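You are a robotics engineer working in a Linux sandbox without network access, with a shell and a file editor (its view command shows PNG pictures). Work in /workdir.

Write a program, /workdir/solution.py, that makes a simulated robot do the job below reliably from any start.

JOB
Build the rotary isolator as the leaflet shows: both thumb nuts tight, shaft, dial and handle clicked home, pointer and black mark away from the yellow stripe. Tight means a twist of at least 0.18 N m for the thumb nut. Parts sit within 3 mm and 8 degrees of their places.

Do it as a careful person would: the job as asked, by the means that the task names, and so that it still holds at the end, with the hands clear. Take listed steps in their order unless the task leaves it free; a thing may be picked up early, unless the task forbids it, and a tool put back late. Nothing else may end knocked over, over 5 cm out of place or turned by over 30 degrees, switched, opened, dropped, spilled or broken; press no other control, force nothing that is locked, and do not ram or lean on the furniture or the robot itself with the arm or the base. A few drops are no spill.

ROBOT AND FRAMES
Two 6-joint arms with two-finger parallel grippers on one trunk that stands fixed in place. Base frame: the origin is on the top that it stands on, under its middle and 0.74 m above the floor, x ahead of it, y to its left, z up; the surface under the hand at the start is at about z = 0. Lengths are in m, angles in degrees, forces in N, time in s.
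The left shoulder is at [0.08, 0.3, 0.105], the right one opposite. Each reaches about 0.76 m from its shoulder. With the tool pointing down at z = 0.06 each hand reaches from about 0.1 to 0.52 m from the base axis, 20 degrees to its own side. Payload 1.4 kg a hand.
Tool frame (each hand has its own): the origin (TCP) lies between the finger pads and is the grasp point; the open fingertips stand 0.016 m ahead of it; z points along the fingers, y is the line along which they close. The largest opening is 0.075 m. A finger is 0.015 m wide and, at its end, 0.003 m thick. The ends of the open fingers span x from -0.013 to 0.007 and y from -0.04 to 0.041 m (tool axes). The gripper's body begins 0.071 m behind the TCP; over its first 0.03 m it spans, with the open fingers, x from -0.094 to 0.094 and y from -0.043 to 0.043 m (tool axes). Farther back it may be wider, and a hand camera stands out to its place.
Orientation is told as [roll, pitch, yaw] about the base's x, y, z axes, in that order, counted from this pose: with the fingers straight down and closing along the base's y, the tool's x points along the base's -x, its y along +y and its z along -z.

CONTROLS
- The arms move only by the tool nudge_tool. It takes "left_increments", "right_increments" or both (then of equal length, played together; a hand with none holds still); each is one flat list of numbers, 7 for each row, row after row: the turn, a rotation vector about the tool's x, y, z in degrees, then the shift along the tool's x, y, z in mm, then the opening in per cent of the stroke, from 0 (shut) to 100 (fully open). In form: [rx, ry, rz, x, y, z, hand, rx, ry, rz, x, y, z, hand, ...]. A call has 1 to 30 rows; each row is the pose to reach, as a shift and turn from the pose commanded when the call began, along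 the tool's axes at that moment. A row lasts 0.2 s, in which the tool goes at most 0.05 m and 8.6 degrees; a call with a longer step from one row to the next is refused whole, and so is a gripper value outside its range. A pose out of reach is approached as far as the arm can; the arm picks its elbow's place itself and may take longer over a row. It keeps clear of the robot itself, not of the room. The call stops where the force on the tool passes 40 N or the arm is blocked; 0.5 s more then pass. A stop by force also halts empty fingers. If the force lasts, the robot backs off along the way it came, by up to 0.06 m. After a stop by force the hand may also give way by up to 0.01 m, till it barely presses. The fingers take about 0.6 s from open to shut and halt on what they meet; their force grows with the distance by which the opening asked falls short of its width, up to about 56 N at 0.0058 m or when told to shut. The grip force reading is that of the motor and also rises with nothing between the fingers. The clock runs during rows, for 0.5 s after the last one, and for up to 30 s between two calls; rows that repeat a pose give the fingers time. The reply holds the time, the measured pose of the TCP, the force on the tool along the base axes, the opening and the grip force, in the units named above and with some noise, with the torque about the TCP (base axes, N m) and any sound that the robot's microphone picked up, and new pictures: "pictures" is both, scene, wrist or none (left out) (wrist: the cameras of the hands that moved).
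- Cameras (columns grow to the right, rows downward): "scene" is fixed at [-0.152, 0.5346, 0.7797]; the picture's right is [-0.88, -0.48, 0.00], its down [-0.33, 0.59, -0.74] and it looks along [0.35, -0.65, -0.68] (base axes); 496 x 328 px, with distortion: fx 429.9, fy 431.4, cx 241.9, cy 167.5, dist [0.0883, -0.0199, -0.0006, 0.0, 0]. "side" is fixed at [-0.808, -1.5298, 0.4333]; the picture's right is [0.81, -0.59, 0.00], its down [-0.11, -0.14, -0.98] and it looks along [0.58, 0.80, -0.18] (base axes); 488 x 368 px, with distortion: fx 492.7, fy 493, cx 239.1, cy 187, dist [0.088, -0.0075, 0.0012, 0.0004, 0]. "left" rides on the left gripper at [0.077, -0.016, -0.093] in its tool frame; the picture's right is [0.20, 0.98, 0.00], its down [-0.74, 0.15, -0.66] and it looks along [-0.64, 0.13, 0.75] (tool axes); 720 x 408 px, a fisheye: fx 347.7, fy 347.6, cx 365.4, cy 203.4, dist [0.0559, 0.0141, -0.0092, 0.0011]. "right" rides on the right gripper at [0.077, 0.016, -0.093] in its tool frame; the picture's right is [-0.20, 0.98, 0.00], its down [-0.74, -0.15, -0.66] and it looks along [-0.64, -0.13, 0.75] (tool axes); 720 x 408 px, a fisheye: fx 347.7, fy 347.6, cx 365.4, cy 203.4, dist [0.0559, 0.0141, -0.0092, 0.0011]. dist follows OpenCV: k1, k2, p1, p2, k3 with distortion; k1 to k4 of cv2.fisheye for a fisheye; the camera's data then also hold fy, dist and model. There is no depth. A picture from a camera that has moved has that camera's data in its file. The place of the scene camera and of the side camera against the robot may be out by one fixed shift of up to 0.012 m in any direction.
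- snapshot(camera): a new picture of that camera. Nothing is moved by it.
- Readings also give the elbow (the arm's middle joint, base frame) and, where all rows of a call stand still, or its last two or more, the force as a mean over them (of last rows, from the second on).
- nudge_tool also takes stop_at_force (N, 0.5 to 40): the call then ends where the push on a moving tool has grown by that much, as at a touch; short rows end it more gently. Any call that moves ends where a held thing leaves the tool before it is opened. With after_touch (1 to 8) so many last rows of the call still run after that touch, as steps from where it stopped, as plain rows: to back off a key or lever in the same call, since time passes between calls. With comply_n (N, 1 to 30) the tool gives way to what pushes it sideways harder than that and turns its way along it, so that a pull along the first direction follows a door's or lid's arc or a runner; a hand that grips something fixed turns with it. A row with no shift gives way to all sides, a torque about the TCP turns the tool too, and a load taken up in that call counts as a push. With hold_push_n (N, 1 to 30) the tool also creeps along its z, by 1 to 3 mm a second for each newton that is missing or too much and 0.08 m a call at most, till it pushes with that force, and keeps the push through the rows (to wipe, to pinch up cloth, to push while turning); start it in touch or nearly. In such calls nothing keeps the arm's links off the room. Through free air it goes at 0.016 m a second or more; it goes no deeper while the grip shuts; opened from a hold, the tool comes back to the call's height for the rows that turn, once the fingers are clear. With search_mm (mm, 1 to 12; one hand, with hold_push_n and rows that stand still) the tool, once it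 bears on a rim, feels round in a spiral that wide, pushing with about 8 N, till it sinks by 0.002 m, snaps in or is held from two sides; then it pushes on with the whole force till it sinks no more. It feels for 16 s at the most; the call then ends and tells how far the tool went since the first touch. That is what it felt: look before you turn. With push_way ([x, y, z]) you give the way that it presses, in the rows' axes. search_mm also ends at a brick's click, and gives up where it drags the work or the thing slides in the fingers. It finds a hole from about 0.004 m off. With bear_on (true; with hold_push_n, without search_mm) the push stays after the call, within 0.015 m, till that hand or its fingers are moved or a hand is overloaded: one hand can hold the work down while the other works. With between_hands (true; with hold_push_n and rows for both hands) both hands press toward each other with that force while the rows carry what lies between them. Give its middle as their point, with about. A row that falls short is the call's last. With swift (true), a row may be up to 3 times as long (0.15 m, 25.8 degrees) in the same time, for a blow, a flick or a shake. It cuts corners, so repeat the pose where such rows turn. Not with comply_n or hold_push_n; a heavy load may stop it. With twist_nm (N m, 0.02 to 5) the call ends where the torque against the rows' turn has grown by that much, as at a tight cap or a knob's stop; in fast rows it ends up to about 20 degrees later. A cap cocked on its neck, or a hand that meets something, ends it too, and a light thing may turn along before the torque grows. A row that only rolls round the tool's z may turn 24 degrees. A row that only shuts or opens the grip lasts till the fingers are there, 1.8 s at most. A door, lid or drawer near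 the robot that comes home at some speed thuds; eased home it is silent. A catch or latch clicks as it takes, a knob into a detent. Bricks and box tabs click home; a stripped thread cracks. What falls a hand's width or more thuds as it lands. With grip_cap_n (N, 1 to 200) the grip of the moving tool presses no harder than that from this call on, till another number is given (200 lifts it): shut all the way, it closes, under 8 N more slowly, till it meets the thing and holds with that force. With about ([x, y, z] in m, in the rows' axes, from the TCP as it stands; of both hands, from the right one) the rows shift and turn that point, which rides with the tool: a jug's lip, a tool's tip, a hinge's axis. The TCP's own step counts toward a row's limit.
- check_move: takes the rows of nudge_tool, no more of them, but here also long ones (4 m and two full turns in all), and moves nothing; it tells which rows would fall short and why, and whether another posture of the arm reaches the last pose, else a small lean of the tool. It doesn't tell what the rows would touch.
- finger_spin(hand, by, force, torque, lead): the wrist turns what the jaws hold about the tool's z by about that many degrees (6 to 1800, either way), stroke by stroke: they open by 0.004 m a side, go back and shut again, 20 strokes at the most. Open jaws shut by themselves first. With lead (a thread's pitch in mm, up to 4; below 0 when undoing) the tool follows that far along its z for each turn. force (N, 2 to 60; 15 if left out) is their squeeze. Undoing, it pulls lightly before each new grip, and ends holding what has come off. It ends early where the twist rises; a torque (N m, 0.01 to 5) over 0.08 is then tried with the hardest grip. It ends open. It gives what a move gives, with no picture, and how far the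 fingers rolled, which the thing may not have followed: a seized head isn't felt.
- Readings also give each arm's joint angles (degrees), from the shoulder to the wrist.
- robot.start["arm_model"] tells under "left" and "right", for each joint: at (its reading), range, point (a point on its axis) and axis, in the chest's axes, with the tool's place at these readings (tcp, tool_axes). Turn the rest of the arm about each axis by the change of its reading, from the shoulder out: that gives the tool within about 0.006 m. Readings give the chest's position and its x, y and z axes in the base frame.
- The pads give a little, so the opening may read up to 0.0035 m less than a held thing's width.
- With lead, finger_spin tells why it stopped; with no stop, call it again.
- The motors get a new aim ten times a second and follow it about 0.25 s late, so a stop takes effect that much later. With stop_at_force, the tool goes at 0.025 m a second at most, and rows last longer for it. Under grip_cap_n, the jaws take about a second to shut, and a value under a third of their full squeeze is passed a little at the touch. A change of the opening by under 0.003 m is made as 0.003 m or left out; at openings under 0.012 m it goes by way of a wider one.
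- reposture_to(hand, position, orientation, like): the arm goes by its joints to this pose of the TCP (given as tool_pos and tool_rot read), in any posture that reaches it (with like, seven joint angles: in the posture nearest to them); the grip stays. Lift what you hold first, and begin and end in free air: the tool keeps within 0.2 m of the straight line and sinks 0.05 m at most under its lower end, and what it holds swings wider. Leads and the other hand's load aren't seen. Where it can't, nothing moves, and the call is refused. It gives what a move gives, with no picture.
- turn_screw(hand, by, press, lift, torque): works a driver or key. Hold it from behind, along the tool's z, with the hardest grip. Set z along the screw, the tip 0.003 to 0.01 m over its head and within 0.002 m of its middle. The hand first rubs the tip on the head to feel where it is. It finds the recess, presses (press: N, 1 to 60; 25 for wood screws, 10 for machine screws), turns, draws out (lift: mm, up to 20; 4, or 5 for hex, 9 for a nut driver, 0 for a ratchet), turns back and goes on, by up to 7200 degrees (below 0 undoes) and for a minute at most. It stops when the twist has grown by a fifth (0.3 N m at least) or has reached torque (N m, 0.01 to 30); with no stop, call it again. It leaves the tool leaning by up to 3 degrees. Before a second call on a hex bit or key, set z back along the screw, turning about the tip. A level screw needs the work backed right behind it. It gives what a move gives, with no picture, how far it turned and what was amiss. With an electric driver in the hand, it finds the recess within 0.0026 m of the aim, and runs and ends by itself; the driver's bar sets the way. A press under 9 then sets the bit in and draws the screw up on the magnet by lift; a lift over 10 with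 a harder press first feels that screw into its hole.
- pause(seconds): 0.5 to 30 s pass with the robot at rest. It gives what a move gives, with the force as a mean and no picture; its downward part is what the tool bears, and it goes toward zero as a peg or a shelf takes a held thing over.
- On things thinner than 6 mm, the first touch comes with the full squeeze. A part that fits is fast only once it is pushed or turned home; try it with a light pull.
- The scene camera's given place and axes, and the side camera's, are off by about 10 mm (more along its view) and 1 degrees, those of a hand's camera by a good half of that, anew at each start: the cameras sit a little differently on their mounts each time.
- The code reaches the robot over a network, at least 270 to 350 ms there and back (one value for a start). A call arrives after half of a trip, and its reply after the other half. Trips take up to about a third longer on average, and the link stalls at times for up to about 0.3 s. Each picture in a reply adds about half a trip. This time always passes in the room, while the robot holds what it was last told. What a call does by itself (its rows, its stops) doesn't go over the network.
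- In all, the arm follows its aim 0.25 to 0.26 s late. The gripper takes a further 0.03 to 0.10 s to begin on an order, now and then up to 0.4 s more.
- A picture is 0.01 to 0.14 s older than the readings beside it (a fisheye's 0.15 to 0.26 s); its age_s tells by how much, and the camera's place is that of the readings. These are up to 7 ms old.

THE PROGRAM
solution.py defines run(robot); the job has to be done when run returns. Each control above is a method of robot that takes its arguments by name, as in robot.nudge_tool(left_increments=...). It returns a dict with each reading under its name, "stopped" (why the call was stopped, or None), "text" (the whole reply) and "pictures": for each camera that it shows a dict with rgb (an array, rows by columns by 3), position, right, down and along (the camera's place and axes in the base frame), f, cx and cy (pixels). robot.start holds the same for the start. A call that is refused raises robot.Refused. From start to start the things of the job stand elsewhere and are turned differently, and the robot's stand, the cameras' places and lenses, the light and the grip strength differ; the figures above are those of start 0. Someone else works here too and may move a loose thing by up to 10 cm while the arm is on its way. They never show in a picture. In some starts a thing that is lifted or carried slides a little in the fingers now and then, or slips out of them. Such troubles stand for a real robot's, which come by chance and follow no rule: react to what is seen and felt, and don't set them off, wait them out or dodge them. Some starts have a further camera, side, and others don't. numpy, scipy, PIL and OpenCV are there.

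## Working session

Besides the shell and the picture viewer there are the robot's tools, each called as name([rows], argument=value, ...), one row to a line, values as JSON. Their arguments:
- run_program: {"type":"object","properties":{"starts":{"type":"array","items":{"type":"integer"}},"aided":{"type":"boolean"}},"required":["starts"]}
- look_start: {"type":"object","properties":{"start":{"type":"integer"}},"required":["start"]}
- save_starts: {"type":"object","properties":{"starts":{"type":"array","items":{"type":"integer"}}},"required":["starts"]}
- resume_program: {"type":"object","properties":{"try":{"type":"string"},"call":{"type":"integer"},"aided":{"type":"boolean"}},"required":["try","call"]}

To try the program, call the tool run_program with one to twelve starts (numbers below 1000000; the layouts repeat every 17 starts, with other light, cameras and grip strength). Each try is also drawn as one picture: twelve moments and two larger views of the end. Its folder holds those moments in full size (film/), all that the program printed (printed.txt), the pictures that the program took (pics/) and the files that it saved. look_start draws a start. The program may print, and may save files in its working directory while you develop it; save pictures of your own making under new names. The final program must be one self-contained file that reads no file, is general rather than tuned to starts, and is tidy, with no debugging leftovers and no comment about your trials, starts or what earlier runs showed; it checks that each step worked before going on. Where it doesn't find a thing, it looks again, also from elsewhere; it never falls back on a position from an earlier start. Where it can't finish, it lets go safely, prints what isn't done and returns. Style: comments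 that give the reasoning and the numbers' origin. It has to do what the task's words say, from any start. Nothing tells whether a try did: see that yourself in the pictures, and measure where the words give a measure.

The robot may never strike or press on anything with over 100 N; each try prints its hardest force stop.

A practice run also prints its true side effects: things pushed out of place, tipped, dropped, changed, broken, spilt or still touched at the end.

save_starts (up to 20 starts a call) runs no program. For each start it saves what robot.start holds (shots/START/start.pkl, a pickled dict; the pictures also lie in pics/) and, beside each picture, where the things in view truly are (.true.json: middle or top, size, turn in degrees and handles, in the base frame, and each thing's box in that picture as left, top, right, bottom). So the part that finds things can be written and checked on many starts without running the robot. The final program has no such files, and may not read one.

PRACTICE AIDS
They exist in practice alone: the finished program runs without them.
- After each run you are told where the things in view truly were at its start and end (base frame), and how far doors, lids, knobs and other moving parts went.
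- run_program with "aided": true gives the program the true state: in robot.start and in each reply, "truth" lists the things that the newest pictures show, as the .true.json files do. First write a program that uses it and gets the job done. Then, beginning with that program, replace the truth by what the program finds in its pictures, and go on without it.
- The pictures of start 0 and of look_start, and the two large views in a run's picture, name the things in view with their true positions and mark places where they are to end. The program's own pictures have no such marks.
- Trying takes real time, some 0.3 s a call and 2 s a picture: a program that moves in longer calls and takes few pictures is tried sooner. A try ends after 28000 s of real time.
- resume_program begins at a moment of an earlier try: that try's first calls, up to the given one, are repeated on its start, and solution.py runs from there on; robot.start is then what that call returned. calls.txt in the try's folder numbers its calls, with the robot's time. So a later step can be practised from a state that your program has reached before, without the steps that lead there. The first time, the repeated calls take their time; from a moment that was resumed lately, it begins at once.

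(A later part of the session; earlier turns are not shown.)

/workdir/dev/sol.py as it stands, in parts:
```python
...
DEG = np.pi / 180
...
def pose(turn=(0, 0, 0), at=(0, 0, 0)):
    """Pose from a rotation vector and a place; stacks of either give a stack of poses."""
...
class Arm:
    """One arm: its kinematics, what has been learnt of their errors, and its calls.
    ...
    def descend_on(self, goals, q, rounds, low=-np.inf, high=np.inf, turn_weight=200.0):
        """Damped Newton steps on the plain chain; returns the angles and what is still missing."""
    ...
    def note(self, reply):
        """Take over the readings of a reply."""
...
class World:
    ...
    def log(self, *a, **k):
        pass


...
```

```bash
cd /workdir/runs/012*; python - <<'E'
import pickle,numpy as np
np.set_printoptions(linewidth=200,suppress=True,precision=2)
out,down,J=pickle.load(open('fr.pkl','rb')); rng=np.random.default_rng(0)
T=np.array([rng.uniform(-.3,.3,6) for o in out]); A=np.array([o[1] for o in out]); B=np.array([o[3] for o in out]); M=np.eye(3)[[o[0] for o in out]]
prev=np.vstack([np.zeros(6),(T+B+down)[:-1]])
for name,Y in (('A',A),('B',B)):
  for j in range(6):
    X=np.c_[M,T[:,j],prev[:,j]]; c,*_=np.linalg.lstsq(X,Y[:,j],rcond=None); print(name,j,c,(Y[:,j]-X@c).std().round(3))
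print(np.corrcoef((A-M@np.linalg.lstsq(M,A,rcond=None)[0]).T))
E
```

```text
A 0 [ 0.12 -0.01 -0.02 -0.24 -0.36] 0.106
A 1 [-0.39 -0.47 -0.45  0.13  0.1 ] 0.183
A 2 [0.53 0.54 0.48 0.19 0.17] 0.229
A 3 [ 0.04  0.15  0.17 -0.12  0.05] 0.139
A 4 [ 0.05 -0.08 -0.13 -0.08 -0.04] 0.096
A 5 [ 0.3   0.09  0.12 -0.11  0.28] 0.12
B 0 [ 0.12  0.03 -0.02 -0.15 -0.15] 0.089
B 1 [-0.44 -0.56 -0.53  0.14 -0.02] 0.117
B 2 [0.57 0.65 0.64 0.25 0.06] 0.164
B 3 [0.3  0.2  0.32 0.12 0.  ] 0.153
B 4 [ 0.05 -0.05 -0.09 -0.07 -0.01] 0.113
B 5 [ 0.37  0.15  0.18 -0.02  0.18] 0.125
[[ 1.   -0.01  0.01  0.11  0.6   0.47]
 [-0.01  1.   -0.92  0.59  0.15 -0.16]
 [ 0.01 -0.92  1.   -0.74 -0.21  0.3 ]
 [ 0.11  0.59 -0.74  1.    0.24 -0.27]
 [ 0.6   0.15 -0.21  0.24  1.    0.31]
 [ 0.47 -0.16  0.3  -0.27  0.31  1.  ]]
```

```bash
cd /workdir/dev; cat > t11.py <<'E'
import sys,pickle
from sol import *
np.set_printoptions(linewidth=200,suppress=True,precision=2,formatter={'float':lambda v:'%5.2f'%v})
L=pickle.load(open(f'../runs/{sys.argv[1]}/log.pkl','rb'))
class R: start=pickle.load(open('../runs/010_start2/log.pkl','rb'))[0][2]
a=Arm(R,'right'); a.note(L[0][2]); C=a.read; qc=a.q
for i,(n,kw,o) in enumerate(L):
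    if n=='nudge_tool' and 'right_increments' in kw:
        r=np.array(kw['right_increments']).reshape(-1,7); C=C@pose(r[-1,:3]*DEG,r[-1,3:6]); q0=a.q; a.note(o); new=a.descend_on(C,a.q,8)[0]
        if np.abs(new-qc).max()<8*DEG: print(i,'cmd',(new-qc)/DEG,'moved',(a.q-q0)/DEG,'lag',(a.q-new)/DEG)
        else: print(i,'long',' '*78,'lag',(a.q-new)/DEG)
        qc=new
E
python t11.py 011_start2
```

```text
4 long                                                                                lag [ 0.30  0.27 -0.25  0.22  1.11 -2.32]
5 long                                                                                lag [ 0.32  0.23 -0.21  0.54  0.71 -0.66]
6 cmd [-0.79  0.13  3.39 -3.85 -0.74  0.31] moved [-0.96  0.25  3.10 -3.70 -0.79  0.28] lag [ 0.14  0.35 -0.50  0.70  0.66 -0.69]
7 cmd [ 0.00 -0.00  0.00 -0.00  0.00  0.00] moved [ 0.00 -0.10  0.16 -0.16 -0.02 -0.00] lag [ 0.15  0.25 -0.34  0.54  0.64 -0.69]
8 long                                                                                lag [-0.07 -0.05 -0.30  0.82  0.51 -0.65]
9 cmd [ 0.09  0.22  0.28 -0.52  0.35 -0.50] moved [-0.00  0.33  0.36 -0.69  0.00 -0.10] lag [-0.16  0.05 -0.22  0.65  0.17 -0.25]
10 cmd [-0.00  0.00 -0.00 -0.00  0.00 -0.00] moved [ 0.02  0.03 -0.04  0.01 -0.00  0.02] lag [-0.14  0.08 -0.26  0.66  0.16 -0.23]
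11 long                                                                                lag [-0.13  0.57  0.17 -0.28  0.18 -0.23]
13 long                                                                                lag [ 0.16 -0.04  0.14  0.00  0.27  0.44]
14 cmd [-0.34  0.41 -0.48  0.03  0.34 -0.60] moved [-0.31  0.41 -0.24 -0.03  0.16 -0.70] lag [ 0.19 -0.04  0.38 -0.06  0.09  0.33]
15 long                                                                                lag [ 0.19  0.01 -0.20  0.47  0.16 -0.01]
16 cmd [-0.01  0.08  0.89 -0.97 -0.41  0.33] moved [-0.05  0.35  0.62 -0.79 -0.09  0.05] lag [ 0.14  0.29 -0.47  0.65  0.48 -0.29]
17 cmd [ 0.00 -0.00  0.00 -0.00  0.00  0.00] moved [-0.02 -0.09  0.11 -0.16 -0.05 -0.02] lag [ 0.13  0.20 -0.36  0.49  0.43 -0.31]
18 cmd [ 0.02 -0.01  1.15 -1.40  0.07  0.46] moved [-0.15 -0.00  1.17 -1.30 -0.05  0.05] lag [-0.05  0.20 -0.33  0.59  0.31 -0.72]
19 cmd [ 0.03  0.28  0.83 -1.11  0.00  0.03] moved [ 0.09 -0.00  0.28 -0.32 -0.09  0.09] lag [ 0.02 -0.08 -0.88  1.38  0.22 -0.67]
20 cmd [-0.10 -0.27 -0.53  0.89 -0.22 -0.34] moved [-0.01 -0.05 -0.01  0.02 -0.09 -0.01] lag [ 0.11  0.14 -0.36  0.51  0.34 -0.33]
21 cmd [ 0.00 -0.00  0.00 -0.00  0.00  0.00] moved [-0.08 -0.12  0.56 -0.66 -0.23  0.01] lag [ 0.03  0.02  0.20 -0.15  0.12 -0.32]
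22 cmd [ 0.00  0.00  0.00 -0.00  0.00  0.00] moved [-0.09 -0.06  0.87 -0.53 -0.13  0.00] lag [-0.07 -0.04  1.06 -0.68 -0.01 -0.32]
23 cmd [-0.00 -0.00  0.00 -0.00 -0.00  0.00] moved [-0.01  0.87  0.94 -1.86  0.13 -0.00] lag [-0.08  0.83  2.01 -2.55  0.12 -0.32]
24 cmd [-0.10 -1.02 -3.85  4.87 -0.00 -0.10] moved [ 0.01 -0.79 -3.43  4.22 -0.00  0.01] lag [ 0.03  1.05  2.43 -3.19  0.12 -0.21]
25 long                                                                                lag [-0.00 -0.18  3.91 -4.29 -0.22 -0.63]
26 long                                                                                lag [ 0.15  0.35  3.19 -2.97  0.19 -0.81]
27 cmd [-0.14  0.78  2.38 -4.62 -0.23  0.45] moved [-0.34  0.80  1.82 -4.24 -0.15  0.25] lag [-0.06  0.37  2.62 -2.59  0.26 -1.02]
28 cmd [ 0.55  0.13  0.36 -0.33 -0.09  0.20] moved [ 0.53 -0.08  0.76 -0.44  0.05  0.44] lag [-0.08  0.16  3.02 -2.71  0.40 -0.77]
29 cmd [ 0.00 -0.00  0.00 -0.00 -0.00  0.00] moved [ 0.01 -0.01  0.03 -0.03 -0.00  0.01] lag [-0.06  0.15  3.05 -2.73  0.40 -0.76]
30 cmd [-0.08  0.99  1.66 -2.71 -0.24 -0.14] moved [ 0.05  1.00  1.50 -2.80 -0.05  0.13] lag [ 0.07  0.16  2.89 -2.82  0.59 -0.48]
31 cmd [-0.14  0.16  0.18 -0.09 -0.19 -0.28] moved [-0.13  0.43  0.06 -0.13 -0.27 -0.01] lag [ 0.09  0.43  2.77 -2.86  0.51 -0.21]
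32 cmd [-0.02 -0.57  0.06  0.40  0.42 -0.28] moved [ 0.06 -0.08 -0.01  0.01  0.12 -0.05] lag [ 0.16  0.92  2.70 -3.26  0.21  0.02]
33 cmd [-0.07 -0.17  0.10  0.05 -0.04 -0.23] moved [-0.13 -0.05  0.03  0.02  0.00 -0.03] lag [ 0.11  1.04  2.63 -3.28  0.25  0.21]
34 cmd [ 0.00  0.00 -0.00  0.00  0.00 -0.00] moved [-0.01 -0.00 -0.05  0.05  0.00 -0.01] lag [ 0.09  1.04  2.58 -3.23  0.25  0.20]
35 cmd [-0.11 -0.94 -3.66  4.60 -0.00 -0.11] moved [-0.15 -1.25 -2.97  4.31 -0.01 -0.14] lag [ 0.06  0.73  3.27 -3.52  0.24  0.17]
37 long                                                                                lag [-0.03 -0.08  4.10 -4.28  0.12  1.43]
38 long                                                                                lag [ 0.21 -0.51  4.13 -3.40  0.41  0.35]
39 cmd [-0.61 -0.40  1.34 -1.30 -0.48 -0.54] moved [-0.67 -0.02  0.98 -1.18 -0.34 -0.58] lag [ 0.15 -0.13  3.76 -3.27  0.55  0.31]
40 cmd [-0.03 -0.14 -0.01  0.15 -0.15  0.09] moved [-0.11  0.04 -0.04  0.09 -0.20 -0.11] lag [ 0.06  0.04  3.72 -3.33  0.50  0.11]
```

```bash
cd /workdir; ls; ls dev dev/src runs; wc -l dev/src/*.py; cat dev/build.sh; cat dev/drive.py; cat dev/rec.py; cat dev/cfg.json
```

```text
dev
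pics
runs
shots
solution.py
start0
v
dev:
__pycache__
baseM.pkl
build.sh
cal.pkl
calfit.py
calmodel.py
cfg.json
deckV.pkl
dimfit.py
drive.py
ed.py
ex.py
fake.py
fingfit.py
fingfit2.py
fitparts.py
kin.py
m0.py
mont.py
rec.py
show.py
sol.py
src
t1.py
t10.py
t11.py
t2.py
t3.py
t4.py
t5.py
t6.py
t7.py
t8.py
t9.py
truth.py
vis.py

dev/src:
a_maths.py
b_shapes.py
c_arm.py
d_picture.py
e_world.py
f_moves.py
g_hands.py
h_job.py

runs:
002_start4
003_start9
004_start2
005_start1
005_start13
005_start2
006_start1
007_start12
007_start2
008_start12
008_start2
008_start24
008_start32
009_start2
010_start2
011_start2
012_start2
fake2
   85 dev/src/a_maths.py
  227 dev/src/b_shapes.py
  188 dev/src/c_arm.py
  234 dev/src/d_picture.py
  390 dev/src/e_world.py
  270 dev/src/f_moves.py
  233 dev/src/g_hands.py
  143 dev/src/h_job.py
 1770 total
#!/bin/bash
cd /workdir/dev; cat src/*.py > sol.py
"""development driver: optional resume from a checkpoint, optional last step"""
import json, traceback, rec
from sol import *
def run(robot):
    cfg = json.load(open('/workdir/dev/cfg.json')); R = rec.Rec(robot)
    try:
        if cfg.get('ck'):
            job = rec.restore(R, '/workdir/runs/' + cfg['ck'])
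            for new, old in zip(leaflet_steps(), job.steps): old.seat, old.entries = new.seat, new.entries
            for t in job.things: t.shape = SHAPES[t.kind]
        else:
            job = Builder(R); job.explore(); job.done = 0; rec.checkpoint(job, 'e')
        for step in job.steps[job.done:cfg.get('until', 99)]:
            for attempt in range(3):
                try:
                    rec.say('STEP', job.done, step.kind)
                    seat = job.fetch(step); rec.checkpoint(job, f'{job.done}h')
                    job.fit(job.fitter, step, seat); break
                except Trouble as e:
                    print('TROUBLE', e); rec.say('TROUBLE', e)
            else: break
            job.done += 1; rec.checkpoint(job, f'{job.done}')
    except Exception: traceback.print_exc()
    R.save()
import pickle, time, numpy as np, sol
class Rec:
    """records every call"""
    def __init__(s, r): s.r = r; s.start = r.start; s.Refused = r.Refused; s.base_calls = 0; s.log = [('start', {}, r.start)]
    def __getattr__(s, n):
        def f(**kw):
            o = getattr(s.r, n)(**kw); s.log.append((n, kw, o)); return o
        return f
    def save(s): pickle.dump(s.log, open('log.pkl', 'wb'))
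OUT = [None]
def say(*a):
    if OUT[0] is None: OUT[0] = open('dev.txt', 'w')
    print(*a, file=OUT[0], flush=True)
def log(self, what, side, fit, *a, **k):
    f = lambda v: np.round(v, 2) if not isinstance(v, (str, bool, tuple)) else v
    if fit is None: say(what, side or '', *[f(v) for v in a]); return
    say(f'  {what:14s} {side[0]} m={fit.merit:.2f} e={fit.edge_merit:.2f} b={fit.body_merit:.2f} k={fit.mark_merit:.2f}',
        (f'n={len(fit.sight.edges)} r={np.linalg.norm(fit.view[:3,3]):.0f}' if fit.merit else ''), *[f(v) for v in a], *[f(v) for v in k.values()])
sol.World.log = log
import os, sys, traceback
np.set_printoptions(linewidth=200, suppress=True, precision=2)
def checkpoint(job, name):
    R = job.robot; job.robot = None
    for a in job.arms: a.robot = None
    fits, job.fits = job.fits, {}
    n = getattr(R, 'base_calls', 0) + len(R.log) - 1
    pickle.dump((n, job), open(f'ck_{name}.pkl', 'wb')); say('CHECKPOINT', name, n); print('ck', name, n, end='; ')
    job.robot, job.fits = R, fits
    for a in job.arms: a.robot = R
def restore(R, path):
    n, job = pickle.load(open(path, 'rb')); job.robot = R
    if R is not None: R.base_calls = n
    for a in job.arms: a.robot = R
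    return job
{"ck":"010_start2/ck_e.pkl","until":4}
```

```bash
cd /workdir; cat dev/src/a_maths.py dev/src/b_shapes.py dev/src/c_arm.py
```

```text
"""Build the rotary isolator of the leaflet."""
import itertools

import cv2
import numpy as np
from scipy.spatial import ConvexHull, cKDTree
from scipy.spatial.transform import Rotation

# Lengths are millimetres and angles radians; the robot's units are met only at its calls.
DEG = np.pi / 180
UP = np.array([0.0, 0.0, 1.0])
FINGERS_DOWN = np.diag([-1.0, 1.0, -1.0])       # the tool's axes at roll = pitch = yaw = 0


# --------------------------------------------------------------------------- poses (4 x 4)

def pose(turn=(0, 0, 0), at=(0, 0, 0)):
    """Pose from a rotation vector and a place; stacks of either give a stack of poses."""
    turn, at = np.broadcast_arrays(np.asarray(turn, float), np.asarray(at, float))
    out = np.zeros(turn.shape[:-1] + (4, 4))
    out[..., :3, :3] = Rotation.from_rotvec(turn.reshape(-1, 3).copy()).as_matrix().reshape(turn.shape + (3,))
    out[..., :3, 3], out[..., 3, 3] = at, 1
    return out


def frame(axes, at):
    """Pose from three nearly square axes (columns) and a place."""
    u, _, v = np.linalg.svd(axes)
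    out = pose(at=at)
    out[:3, :3] = u @ v
    return out


def shift(x=0.0, y=0.0, z=0.0, yaw=0.0):
    return pose((0, 0, yaw), (x, y, z))


def twist(v):
    """Pose from six numbers: shift, then rotation vector."""
    return pose(v[..., 3:], v[..., :3])


def untwist(m):
    turn = Rotation.from_matrix(m[..., :3, :3].reshape(-1, 3, 3)).as_rotvec()
    return np.concatenate([m[..., :3, 3], turn.reshape(m.shape[:-2] + (3,))], -1)


def invert(m):
    out = np.zeros_like(m)
    out[..., :3, :3] = np.swapaxes(m[..., :3, :3], -1, -2)
    out[..., :3, 3] = -(out[..., :3, :3] @ m[..., :3, 3:])[..., 0]
    out[..., 3, 3] = 1
    return out


def place(m, points):
    """The points carried by a pose, or by each of a stack of poses."""
    return points @ np.swapaxes(m[..., :3, :3], -1, -2) + m[..., None, :3, 3]


def skew(a):
    return np.array([[0, -a[2], a[1]], [a[2], 0, -a[0]], [-a[1], a[0], 0.0]])


def adjoint(m):
    """Turns a small twist in the frame m into the same motion told in m's parent."""
    r = m[:3, :3]
    return np.block([[r, skew(m[:3, 3]) @ r], [np.zeros((3, 3)), r]])


def norm(v):
    return np.linalg.norm(v, axis=-1)


def yaw_of(m):
    return np.arctan2(m[..., 1, 0], m[..., 0, 0])


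def wrap(angle, period=2 * np.pi):
    return (angle + period / 2) % period - period / 2


def spreads(mm, degrees):
    """Six standard deviations of a pose; each argument is one number or three."""
    return np.r_[np.ones(3) * mm, np.ones(3) * degrees * DEG]


# --------------------------------------------------------------------------- shapes

class Solids:
    """A union of convex solids, each the hull of its corners."""

    def __init__(self, corner_sets):
        self.corner_sets = [np.asarray(c, float) for c in corner_sets]
        planes = [np.unique(ConvexHull(c).equations.round(6), axis=0) for c in self.corner_sets]
        self.first = np.cumsum([0] + [len(p) for p in planes[:-1]])
        self.normals, self.offsets = np.vstack(planes)[:, :3], np.vstack(planes)[:, 3]
        self.corners = np.vstack(self.corner_sets)
        self.middle = (self.corners.min(0) + self.corners.max(0)) / 2
        self.radius = norm(self.corners - self.middle).max()

    def distance(self, points):
        """Distance to the nearest solid, below 0 inside; near edges it errs on the small side."""
        above = (points @ self.normals.T + self.offsets).astype(np.float32)
        return np.maximum.reduceat(above, self.first, axis=-1).min(-1)

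    def hides(self, eye, points, grow=-0.1):
        """Whether the line from the eye to each point runs through a solid."""
        rate = (points - eye) @ self.normals.T
        rate[rate == 0] = 1e-12
        cut = (grow - self.offsets - self.normals @ eye) / rate
        enters = np.maximum.reduceat(np.where(rate < 0, cut, 0), self.first, axis=1)
        leaves = np.minimum.reduceat(np.where(rate > 0, cut, 1), self.first, axis=1)
        return ((enters < leaves) & (enters < 1) & (leaves > 0)).any(1)


def rect(width, depth, x=0.0, y=0.0):
    return np.array([[-width, -depth], [width, -depth], [width, depth], [-width, depth]]) / 2 + [x, y]


def oval(width, depth=None, x=0.0, y=0.0, sides=16):
    a = np.arange(sides) * 2 * np.pi / sides
    return np.c_[np.cos(a) * width / 2 + x, np.sin(a) * (depth or width) / 2 + y]


def raised(outline, *heights):
    return np.vstack([np.c_[outline, np.full(len(outline), z)] for z in heights])


def outward(outline):
    side = np.roll(outline, -1, 0) - outline
    return np.c_[side[:, 1], -side[:, 0], np.zeros(len(side))] / norm(side)[:, None]


def inset(outline, points):
    """How far each point lies inside a convex outline, seen from above."""
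    normals = outward(outline)[:, :2]
    return ((normals * outline).sum(1) - points[:, :2] @ normals.T).min(1)


def along(a, b, step):
    n = max(1, int(norm(b - a) / step + 0.437))
    return a + (np.arange(n)[:, None] + 0.5) / n * (b - a)


class Shape(Solids):
    """A part as upright prisms (outline, foot, top, colour) with flat marks (outline, height,
    colour) on their upper faces; a mark without colour is a hole.  It is sampled into edge
    points, which a pose is fitted to, and into coloured skin points, which tell parts apart."""

    def __init__(self, prisms, marks=(), step=2.5, holes_below=()):
        super().__init__([raised(outline, foot, top) for outline, foot, top, _ in prisms])
        self.sample_edges(prisms, marks, holes_below, step)
        self.sample_skin(prisms, marks, holes_below, step)
        _, one_per_cell = np.unique((self.points / 4).round(), axis=0, return_index=True)
        self.hull_points = self.points[one_per_cell]
        self.top = self.corners[:, 2].max()
        wider = (self.corners[:, None, :2] + oval(16, sides=8)).reshape(-1, 2)
        wider = wider[ConvexHull(wider).vertices]
        self.ring = raised(np.vstack([along(a, b, 4) for a, b in zip(wider, np.roll(wider, 1, 0))]), 0)

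    def sample_edges(self, prisms, marks, holes_below, step):
        lines = []                                  # from, to, the normals of the two faces
        for outline, foot, top, _ in prisms:
            low, high, normals = raised(outline, foot), raised(outline, top), outward(outline)
            for i in range(len(outline)):
                lines += [(high[i - 1], high[i], UP, normals[i - 1]),
                          (low[i - 1], low[i], -UP, normals[i - 1]),
                          (low[i], high[i], normals[i - 1], normals[i])]
        for outline, z, side in [m[:2] + (UP,) for m in marks] + [h + (-UP,) for h in holes_below]:
            ring = raised(outline, z)
            lines += [(ring[i - 1], ring[i], side, side) for i in range(len(ring))]
        rows = [(p, (b - a) / norm(b - a), n1, n2) for a, b, n1, n2 in lines for p in along(a, b, step)]
        points, ways, n1, n2 = map(np.array, zip(*rows))
        # An edge of a prism is none of the part where a neighbour covers it or carries its face on.
        one, other, both = (self.distance(points + 0.1 * v) < 0 for v in (n1 - n2, n2 - n1, n1 + n2))
        keep = ~((one != other) & ~both | one & other & both) | (n1 == n2).all(1)
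        self.points, self.ways, self.faces = points[keep], ways[keep], (n1[keep], n2[keep])
        self.rounded = ((n1 * n2).sum(1) > 0.8)[keep] & (np.abs(self.ways[:, 2]) > 0.5)

    def sample_skin(self, prisms, marks, holes_below, step):
        def fill(outline, z, pitch, margin):
            low, high = outline.min(0), outline.max(0)
            xs, ys = (along(low[k:k + 1], high[k:k + 1], pitch)[:, 0] for k in (0, 1))
            grid = raised(np.array(list(itertools.product(xs, ys))), z)
            return grid[inset(outline, grid) > margin]

        patches = []                                # points, normal, colour, whether it is a mark
        for outline, foot, top, colour in prisms:
            patches += [(fill(outline, top, 2 * step, 0.7), UP, colour, False),
                        (fill(outline, foot, 2 * step, 0.7), -UP, colour, False)]
            heights = along(np.array([foot]), np.array([top]), 2 * step)[:, 0]
            for i, normal in enumerate(outward(outline)):
                side = along(outline[i], outline[(i + 1) % len(outline)], 2 * step)
                patches.append((raised(side, *heights), normal, colour, False))
        rows = []
        for points, normal, colour, _ in patches:
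            bare = self.distance(points + 0.1 * normal) > 0
            for outline, z, *_ in list(marks) + list(holes_below):
                bare &= (points[:, 2] != z) | (inset(outline, points) < -0.7)
            rows += [(p, normal, colour, False) for p in points[bare]]
        for outline, z, colour in marks:
            if colour:
                pitch = max(1.5, np.ptp(outline, axis=0).prod() ** 0.5 / 4)
                rows += [(p, UP, colour, True) for p in fill(outline, z, pitch, 0.6)]
        self.skin, self.skin_normals, self.skin_colours, self.marked = map(np.array, zip(*rows))

    def edges_seen_from(self, eye):
        """Edge points in view; the seams of a rounded side count only as its outline."""
        one, other = (((eye - self.points) * n).sum(1) > 0 for n in self.faces)
        index = np.flatnonzero(np.where(self.rounded, one != other, one | other))
        return index[~self.hides(eye, self.points[index])]

    def skin_seen_from(self, eye):
        sight = eye - self.skin
        index = np.flatnonzero((sight * self.skin_normals).sum(1) > 0.3 * norm(sight))
        return index[~self.hides(eye, self.skin[index])]


# Each part's origin is the middle of its foot; its -y side faces the yellow stripe when it is
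# built in.  The sizes were measured in close pictures of the parts.
STUD_X, STUD_TOP, BLOCK_TOP = 38.0, 83.0, 14.0
DECK_HEIGHT, DECK_FLOOR, SLOT_Y = 16.0, 4.0, -20.0


def frame_walls(width, depth, wall, y, foot, top, colour):
    return ([(rect(width, wall, 0, y + s * (depth - wall) / 2), foot, top, colour) for s in (-1, 1)]
            + [(rect(wall, depth - 2 * wall, s * (width - wall) / 2, y), foot, top, colour) for s in (-1, 1)])


def deck_shape(colour):
    blocks = [(rect(19, 56, s * 37.5), DECK_FLOOR, DECK_HEIGHT, colour) for s in (-1, 1)]
    holes = [oval(7.1, x=-STUD_X), oval(7.1, x=STUD_X), oval(12)]
    return Shape([(rect(94, 56), 0, DECK_FLOOR, colour)] + blocks
                 + frame_walls(40, 13.5, 1.5, SLOT_Y, DECK_FLOOR, DECK_FLOOR + 3, colour),
                 [(holes[0], DECK_HEIGHT, None), (holes[1], DECK_HEIGHT, None), (holes[2], DECK_FLOOR, None)]
                 + [(rect(7, 9, s * 24.5, SLOT_Y), DECK_FLOOR, "copper") for s in (-1, 1)],
                 holes_below=[(h, 0) for h in holes])


def plate_shape():
    holes = [oval(6.9, x=-STUD_X), oval(6.9, x=STUD_X), oval(11.8)]
    ribs = [(rect(44, 4, 0, s * 26), 5, 13, "white") for s in (-1, 1)]
    return Shape([(rect(94, 56), 0, 5, "white")] + ribs + frame_walls(30, 30, 2.5, 0, 5, 9.7, "white"),
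                 [(h, 5, None) for h in holes], holes_below=[(h, 0) for h in holes])


SHAPES = {
    "base": Shape([(rect(140, 90), 0, 6, "blue"), (rect(94, 56), 6, BLOCK_TOP, "black")]
                  + [(oval(5.4, x=s * STUD_X), BLOCK_TOP, STUD_TOP, "steel") for s in (-1, 1)],
                  [(rect(26.8, 20.8), BLOCK_TOP, "black"), (rect(95, 10, 0, -37.2), 6, "yellow")], step=3),
    "shaft": Shape([(rect(26, 20), 0, 5, "white"), (rect(7.6, 7.6), 5, 94, "steel")], step=2),
    "brown deck": deck_shape("brown"),
    "black deck": deck_shape("black"),
    "grey deck": deck_shape("grey"),
    "cam": Shape([(oval(19, 26, sides=28), 0, 11, "white")],
                 [(rect(8.4, 8.4), 11, None)] + [(rect(4, 5, 0, s * 9.4), 11, "red") for s in (-1, 1)],
                 step=1.3, holes_below=[(rect(8.4, 8.4), 0)]),
    "bridge": Shape([(rect(36, 8.9), 0, 8.9, "copper")],
                    [(oval(6, x=s * 13.4, sides=10), 8.9, "rivet") for s in (-1, 1)], step=1.3),
    "end plate": plate_shape(),
    "nut": Shape([(oval(26, sides=12), 3, 13, "black"), (oval(12, sides=12), 0, 3, "brass")],
                 [(oval(6.5), 13, None)], step=1.3),
    "dial": Shape([(rect(56, 56), 15.5, 24, "orange"), (rect(24, 24), 0, 15.5, "orange")],
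                  [(oval(12), 24, None), (rect(8, 8, 0, 24), 24, "ink")], step=2),
    "handle": Shape([(oval(38, sides=32), 0, 12, "red"),
                     (np.array([[-6, -19], [6, -19], [6, 11.5], [0, 19.5], [-6, 11.5]]), 12, 29, "red")],
                    [(np.array([[-3.8, 4], [3.8, 4], [0, 18]]), 29, "white")], step=1.5),
}

# The gripper in the tool's frame, from the robot's description and pictures of the hand.  A
# finger is a wedge that widens to -x and thickens outward; its y counts from its pad.
TIP_Z = 16.0
STROKE = 75.0
FINGER_SECTIONS = [raised(np.array([[back, pad], [front, pad], [front, outer], [back, outer]]), z)
                   for z, back, front, pad, outer in ((TIP_Z + 0.5, -7, 5.5, 0, 3), (-11, -30.5, 6, 0, 8),
                                                      (-35, -53, 6.3, 1, 18), (-50, -74, 6.5, 1.5, 24),
                                                      (-58, -94, 6.5, 1.5, 25), (-71, -94, 6.5, 1.5, 25))]
FINGER = Solids([np.vstack(pair) for pair in zip(FINGER_SECTIONS, FINGER_SECTIONS[1:])])
HAND_BODY = Solids([raised(rect(102, 86, -43), -101, -71),          # rails
                    raised(rect(80, 76, -43), -200, -101),          # motor
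                    raised(rect(80, 40, 35), -135, -105),           # the camera's bracket
                    raised(rect(36, 68, 84), -122, -84)])           # the camera, of either hand


def wire(solids, step):
    """Points on the edges of four-sided solids."""
    pairs = [(i, (i + 1) % 4 + 4 * (i // 4)) for i in range(8)] + [(i, i + 4) for i in range(4)]
    return np.vstack([solids.corners] + [along(c[i], c[j], step) for c in solids.corner_sets
                                         for i, j in pairs if norm(c[i] - c[j]) > step])


FINGER_POINTS, BODY_POINTS = np.unique(wire(FINGER, 11), axis=0), wire(HAND_BODY, 30)


def hand_points(opening):
    finger = FINGER_POINTS + [0, opening / 2, 0]
    return np.vstack([finger, finger * [1, -1, 1], BODY_POINTS])


def hand_distance(points, opening):
    """Distance of points (tool frame) from the gripper."""
    folded = points.copy()
    folded[..., 1] = np.abs(points[..., 1]) - opening / 2
    return np.minimum(FINGER.distance(folded), HAND_BODY.distance(points))


def fingers_hide(eye, points, opening, grow):
    """Whether a finger stands between the eye and each point (tool frame)."""
    root = [0, opening / 2, 0]
    return np.any([FINGER.hides(eye * side - root, points * side - root, grow)
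                   for side in ([1, 1, 1], [1, -1, 1])], axis=0)


# --------------------------------------------------------------------------- arms

JOINTS = [0, 1, 3, 4, 5, 6]                     # the third of the seven readings is no joint
ROW_MM, ROW_TURN = 36.0, 7.5 * DEG              # a row may take 50 mm and 8.6 degrees
JOINT_MARGIN = 1.5 * DEG
STICTION = 0.17 * DEG                           # a joint starts to move this far behind its aim


class Arm:
    """One arm: its kinematics, what has been learnt of their errors, and its calls.

    `q` always means joint angles as the motors read them.  The true joints differ from them by
    offsets and by sag under gravity, and the arm's foot is shifted and tilted: these are its 6, 4
    and 6 `errors`.  `rest` is what that model leaves over near the present posture, and `mount`
    is the true place of the camera on the hand."""

    def __init__(self, robot, side):
        self.robot, self.side = robot, side
        start, model = robot.start, robot.start["arm_model"][side]
        chest = frame(np.array(start["chest axes"]).T, np.array(start["chest position"]) * 1000)
        self.home = np.array(model["at"])[JOINTS] * DEG
        self.low, self.high = (np.array(model["range"])[JOINTS] * DEG + [JOINT_MARGIN, -JOINT_MARGIN]).T
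        self.pivots = place(chest, np.array(model["point"])[JOINTS] * 1000)
        self.axes = np.array(model["axis"])[JOINTS] @ chest[:3, :3].T
        self.axes /= norm(self.axes)[:, None]
        self.home_tool = chest @ frame(np.array(model["tool_axes"]).T, np.array(model["tcp"]) * 1000)
        self.shoulder = self.pivots[0] * [1, 1, 0]
        self.errors, self.rest = np.zeros(16), pose()
        self.command, self.held, self.width, self.slack = 100.0, None, 0.0, np.zeros(6)
        self.note(start)
        camera = start["pictures"][side]
        axes = np.c_[camera["right"], camera["down"], camera["along"]]
        self.mount = invert(self.read) @ frame(axes, np.array(camera["position"]) * 1000)
        self.lens, self.q_looked = Lens(camera), self.q

    # ---- kinematics; all of it takes stacks of postures

    def chain(self, q):
        """Tool pose, joint pivots and joint axes at these angles."""
        angle = np.asarray(q) - self.home
        m = np.broadcast_to(np.eye(4), angle.shape[:-1] + (4, 4))
        pivots, axes = [], []
        for i, (pivot, axis) in enumerate(zip(self.pivots, self.axes)):
            pivots.append(m[..., :3, :3] @ pivot + m[..., :3, 3])
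            axes.append(m[..., :3, :3] @ axis)
            k = np.zeros((4, 4))
            k[:3, :3], k[:3, 3] = skew(axis), np.cross(pivot, axis)
            a = angle[..., i, None, None]
            m = m @ (np.eye(4) + np.sin(a) * k + (1 - np.cos(a)) * (k @ k))
        return m @ self.home_tool, np.stack(pivots, -2), np.stack(axes, -2)

    def loads(self, q):
        """Rough gravity torques (N m) on joints 2 to 5, for links of 0.7 to 1.3 kg."""
        tool, pivots, axes = self.chain(q)
        weights = [((pivots[..., 1, :] + pivots[..., 2, :]) / 2, 0.013, 1),
                   ((pivots[..., 2, :] + pivots[..., 3, :]) / 2, 0.010, 2),
                   (pivots[..., 4, :], 0.007, 3), ((pivots[..., 5, :] + tool[..., :3, 3]) / 2, 0.007, 5)]
        return np.stack([sum(w * (np.cross(UP, c - pivots[..., j, :]) * axes[..., j, :]).sum(-1)
                             for c, w, link in weights if link >= j) for j in range(1, 5)], -1)

    def true_joints(self, q):
        out = q + self.errors[:6]
        out[..., 1:5] += self.errors[6:10] * self.loads(q)
        return out

    @property
    def foot(self):
        return pose(at=self.shoulder) @ twist(self.errors[10:]) @ pose(at=-self.shoulder)

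    def tool_at(self, q):
        return self.foot @ self.chain(self.true_joints(q))[0] @ self.rest

    def sensitivity(self):
        """How the true tool pose (a twist in its own frame) depends on `errors`."""
        tool, pivots, axes = self.chain(self.true_joints(self.q))
        rates = np.c_[np.cross(axes, tool[:3, 3] - pivots) @ tool[:3, :3], axes @ tool[:3, :3]].T
        return np.c_[rates, rates[:, 1:5] * self.loads(self.q), adjoint(invert(tool) @ pose(at=self.shoulder))]

    def descend_on(self, goals, q, rounds, low=-np.inf, high=np.inf, turn_weight=200.0):
        """Damped Newton steps on the plain chain; returns the angles and what is still missing."""
        weight = np.r_[1, 1, 1, [turn_weight] * 3]
        for _ in range(rounds):
            tool, pivots, axes = self.chain(q)
            miss = untwist(goals @ invert(tool))
            miss[..., :3] = goals[..., :3, 3] - tool[..., :3, 3]
            miss *= weight
            if np.abs(miss).max() < 0.02:
                break
            rates = np.concatenate([np.cross(axes, tool[..., None, :3, 3] - pivots), axes], -1) * weight
            pull = (rates @ miss[..., None])[..., 0]
            rates = rates * ~((q <= low) & (pull < 0) | (q >= high) & (pull > 0))[..., None]
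            normal = rates @ np.swapaxes(rates, -1, -2) + 10 * np.eye(6)
            step = np.linalg.solve(normal, rates @ miss[..., None])[..., 0]
            q = np.clip(q + step * np.minimum(1, 0.5 / (np.abs(step).max(-1, keepdims=True) + 1e-9)), low, high)
        return q, norm(miss)

    def solve(self, goals, seed=None, turn_weight=200.0):
        """Angles that bring the true tool to the goals, and whether they get there."""
        goals = invert(self.foot) @ goals @ invert(self.rest)
        if seed is None:
            wrist = place(goals, np.array([[-43.0, 0, -150]]))[..., 0, :] - self.shoulder
            q = np.broadcast_to(self.home, goals.shape[:-2] + (6,)).copy()
            bearing, mirror = np.arctan2(wrist[..., 1], wrist[..., 0]), np.sign(self.axes[0, 2])
            q[..., 0] = mirror * bearing
            q[..., 5] = mirror * wrap(bearing - np.arctan2(-goals[..., 0, 1], goals[..., 1, 1]))
            q = self.descend_on(goals, q, 8)[0]
        else:
            q = np.broadcast_to(seed, goals.shape[:-2] + (6,))
        for rounds in (6, 3):
            off = self.true_joints(q) - q
            q, miss = self.descend_on(goals, np.clip(q, self.low, self.high) + off, rounds,
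                                      self.low + off, self.high + off, turn_weight)
            q = q - off
        return q, miss < 0.5

    @property
    def tool(self):
        return self.tool_at(self.q)

    # ---- calls

    def note(self, reply):
        """Take over the readings of a reply."""
        def get(name):
            return np.array(reply[f"{self.side}_{name}"], float)

        turn = Rotation.from_euler("xyz", get("tool_rot"), degrees=True).as_matrix()
        self.read = frame(turn @ FINGERS_DOWN, get("tool_pos") * 1000)
        # The pose is told more finely than the angles, so these are refined to match it.
        self.q = self.descend_on(self.read, get("joint angles")[JOINTS] * DEG, 4)[0]
        self.aim = self.read
        self.opening, self.force = float(get("width")) * 1000, get("contact_force")
        self.reply = reply

    def rows(self, poses):
        steps = untwist(invert(self.aim) @ poses)
        return np.c_[steps[:, 3:] / DEG, steps[:, :3], np.full(len(steps), self.command)]

    def play(self, path, still=0, picture=False, pressing=False, opening=None, **options):
        """Run through the postures, a row each, then stand for `still` rows, in which the
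        fingers go to the `opening` if one is given.  Returns whether all rows ran.  Rows count
        from the pose last commanded, which is taken to be the one measured: that works off
        friction and sag.  Only while `pressing` do the two differ."""
        poses, before = self.chain(np.vstack([path] + [path[-1:]] * still))[0], self.q
        commands = np.full(len(poses), self.command)
        if opening is not None:
            commands[len(path):] = min(100.0, 100 * opening / STROKE)
        while len(poses):
            # Rotation vectors stretch as they grow, so a call turns by 90 degrees at most.
            rows = self.rows(poses[:30])
            far = norm(rows[:, :3]) > 90
            count = max(1, far.argmax()) if far.any() else len(far)
            rows[:count, 6], self.command = commands[:count], commands[count - 1]
            now, poses, commands = poses[:count], poses[count:], commands[count:]
            arguments = {f"{self.side}_increments": rows[:count].round(3).ravel().tolist(), **options}
            if picture and not len(poses):
                arguments["pictures"] = "wrist"
            self.note(self.robot.nudge_tool(**arguments))
            if self.reply["stopped"]:
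                return False
            if pressing or len(poses):
                self.aim = now[-1]
        moved = np.abs(self.q - before) > 0.04 * DEG
        last = path[-1] - (path[-2] if len(path) > 1 else before)
        self.slack = np.where(moved, np.sign(last) * STICTION, (self.slack + path[-1] - before).clip(-STICTION, STICTION))
        return True

    def eased(self, q):
        """What to ask for so that the joints, with their friction, stop at q."""
        way = q - self.q
        return q + (np.abs(way) > 0.04 * DEG) * (np.sign(way) * STICTION - self.slack)

    def between(self, a, b, pace=1.0):
        """Postures from a (left out) to b, evenly spaced and no more than a row apart."""
        fine = self.chain(np.linspace(a, b, 9))[0]
        steps = untwist(invert(fine[:-1]) @ fine[1:])
        rows = 8 * max(norm(steps[:, :3]).max() / ROW_MM, norm(steps[:, 3:]).max() / ROW_TURN) / pace
        return np.linspace(a, b, int(rows) + 2)[1:]

    def line(self, goal, step):
        """Postures on the straight way of the true tool to the goal, or None if out of reach."""
        tool = self.tool
        way = untwist(invert(tool) @ goal)
        count = int(max(norm(way[:3]) / step, norm(way[3:]) / ROW_TURN)) + 1
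        path, reached = self.solve(tool @ twist(np.linspace(0 * way, way, count + 1)[1:]), self.q)
        return path if reached.all() else None
```

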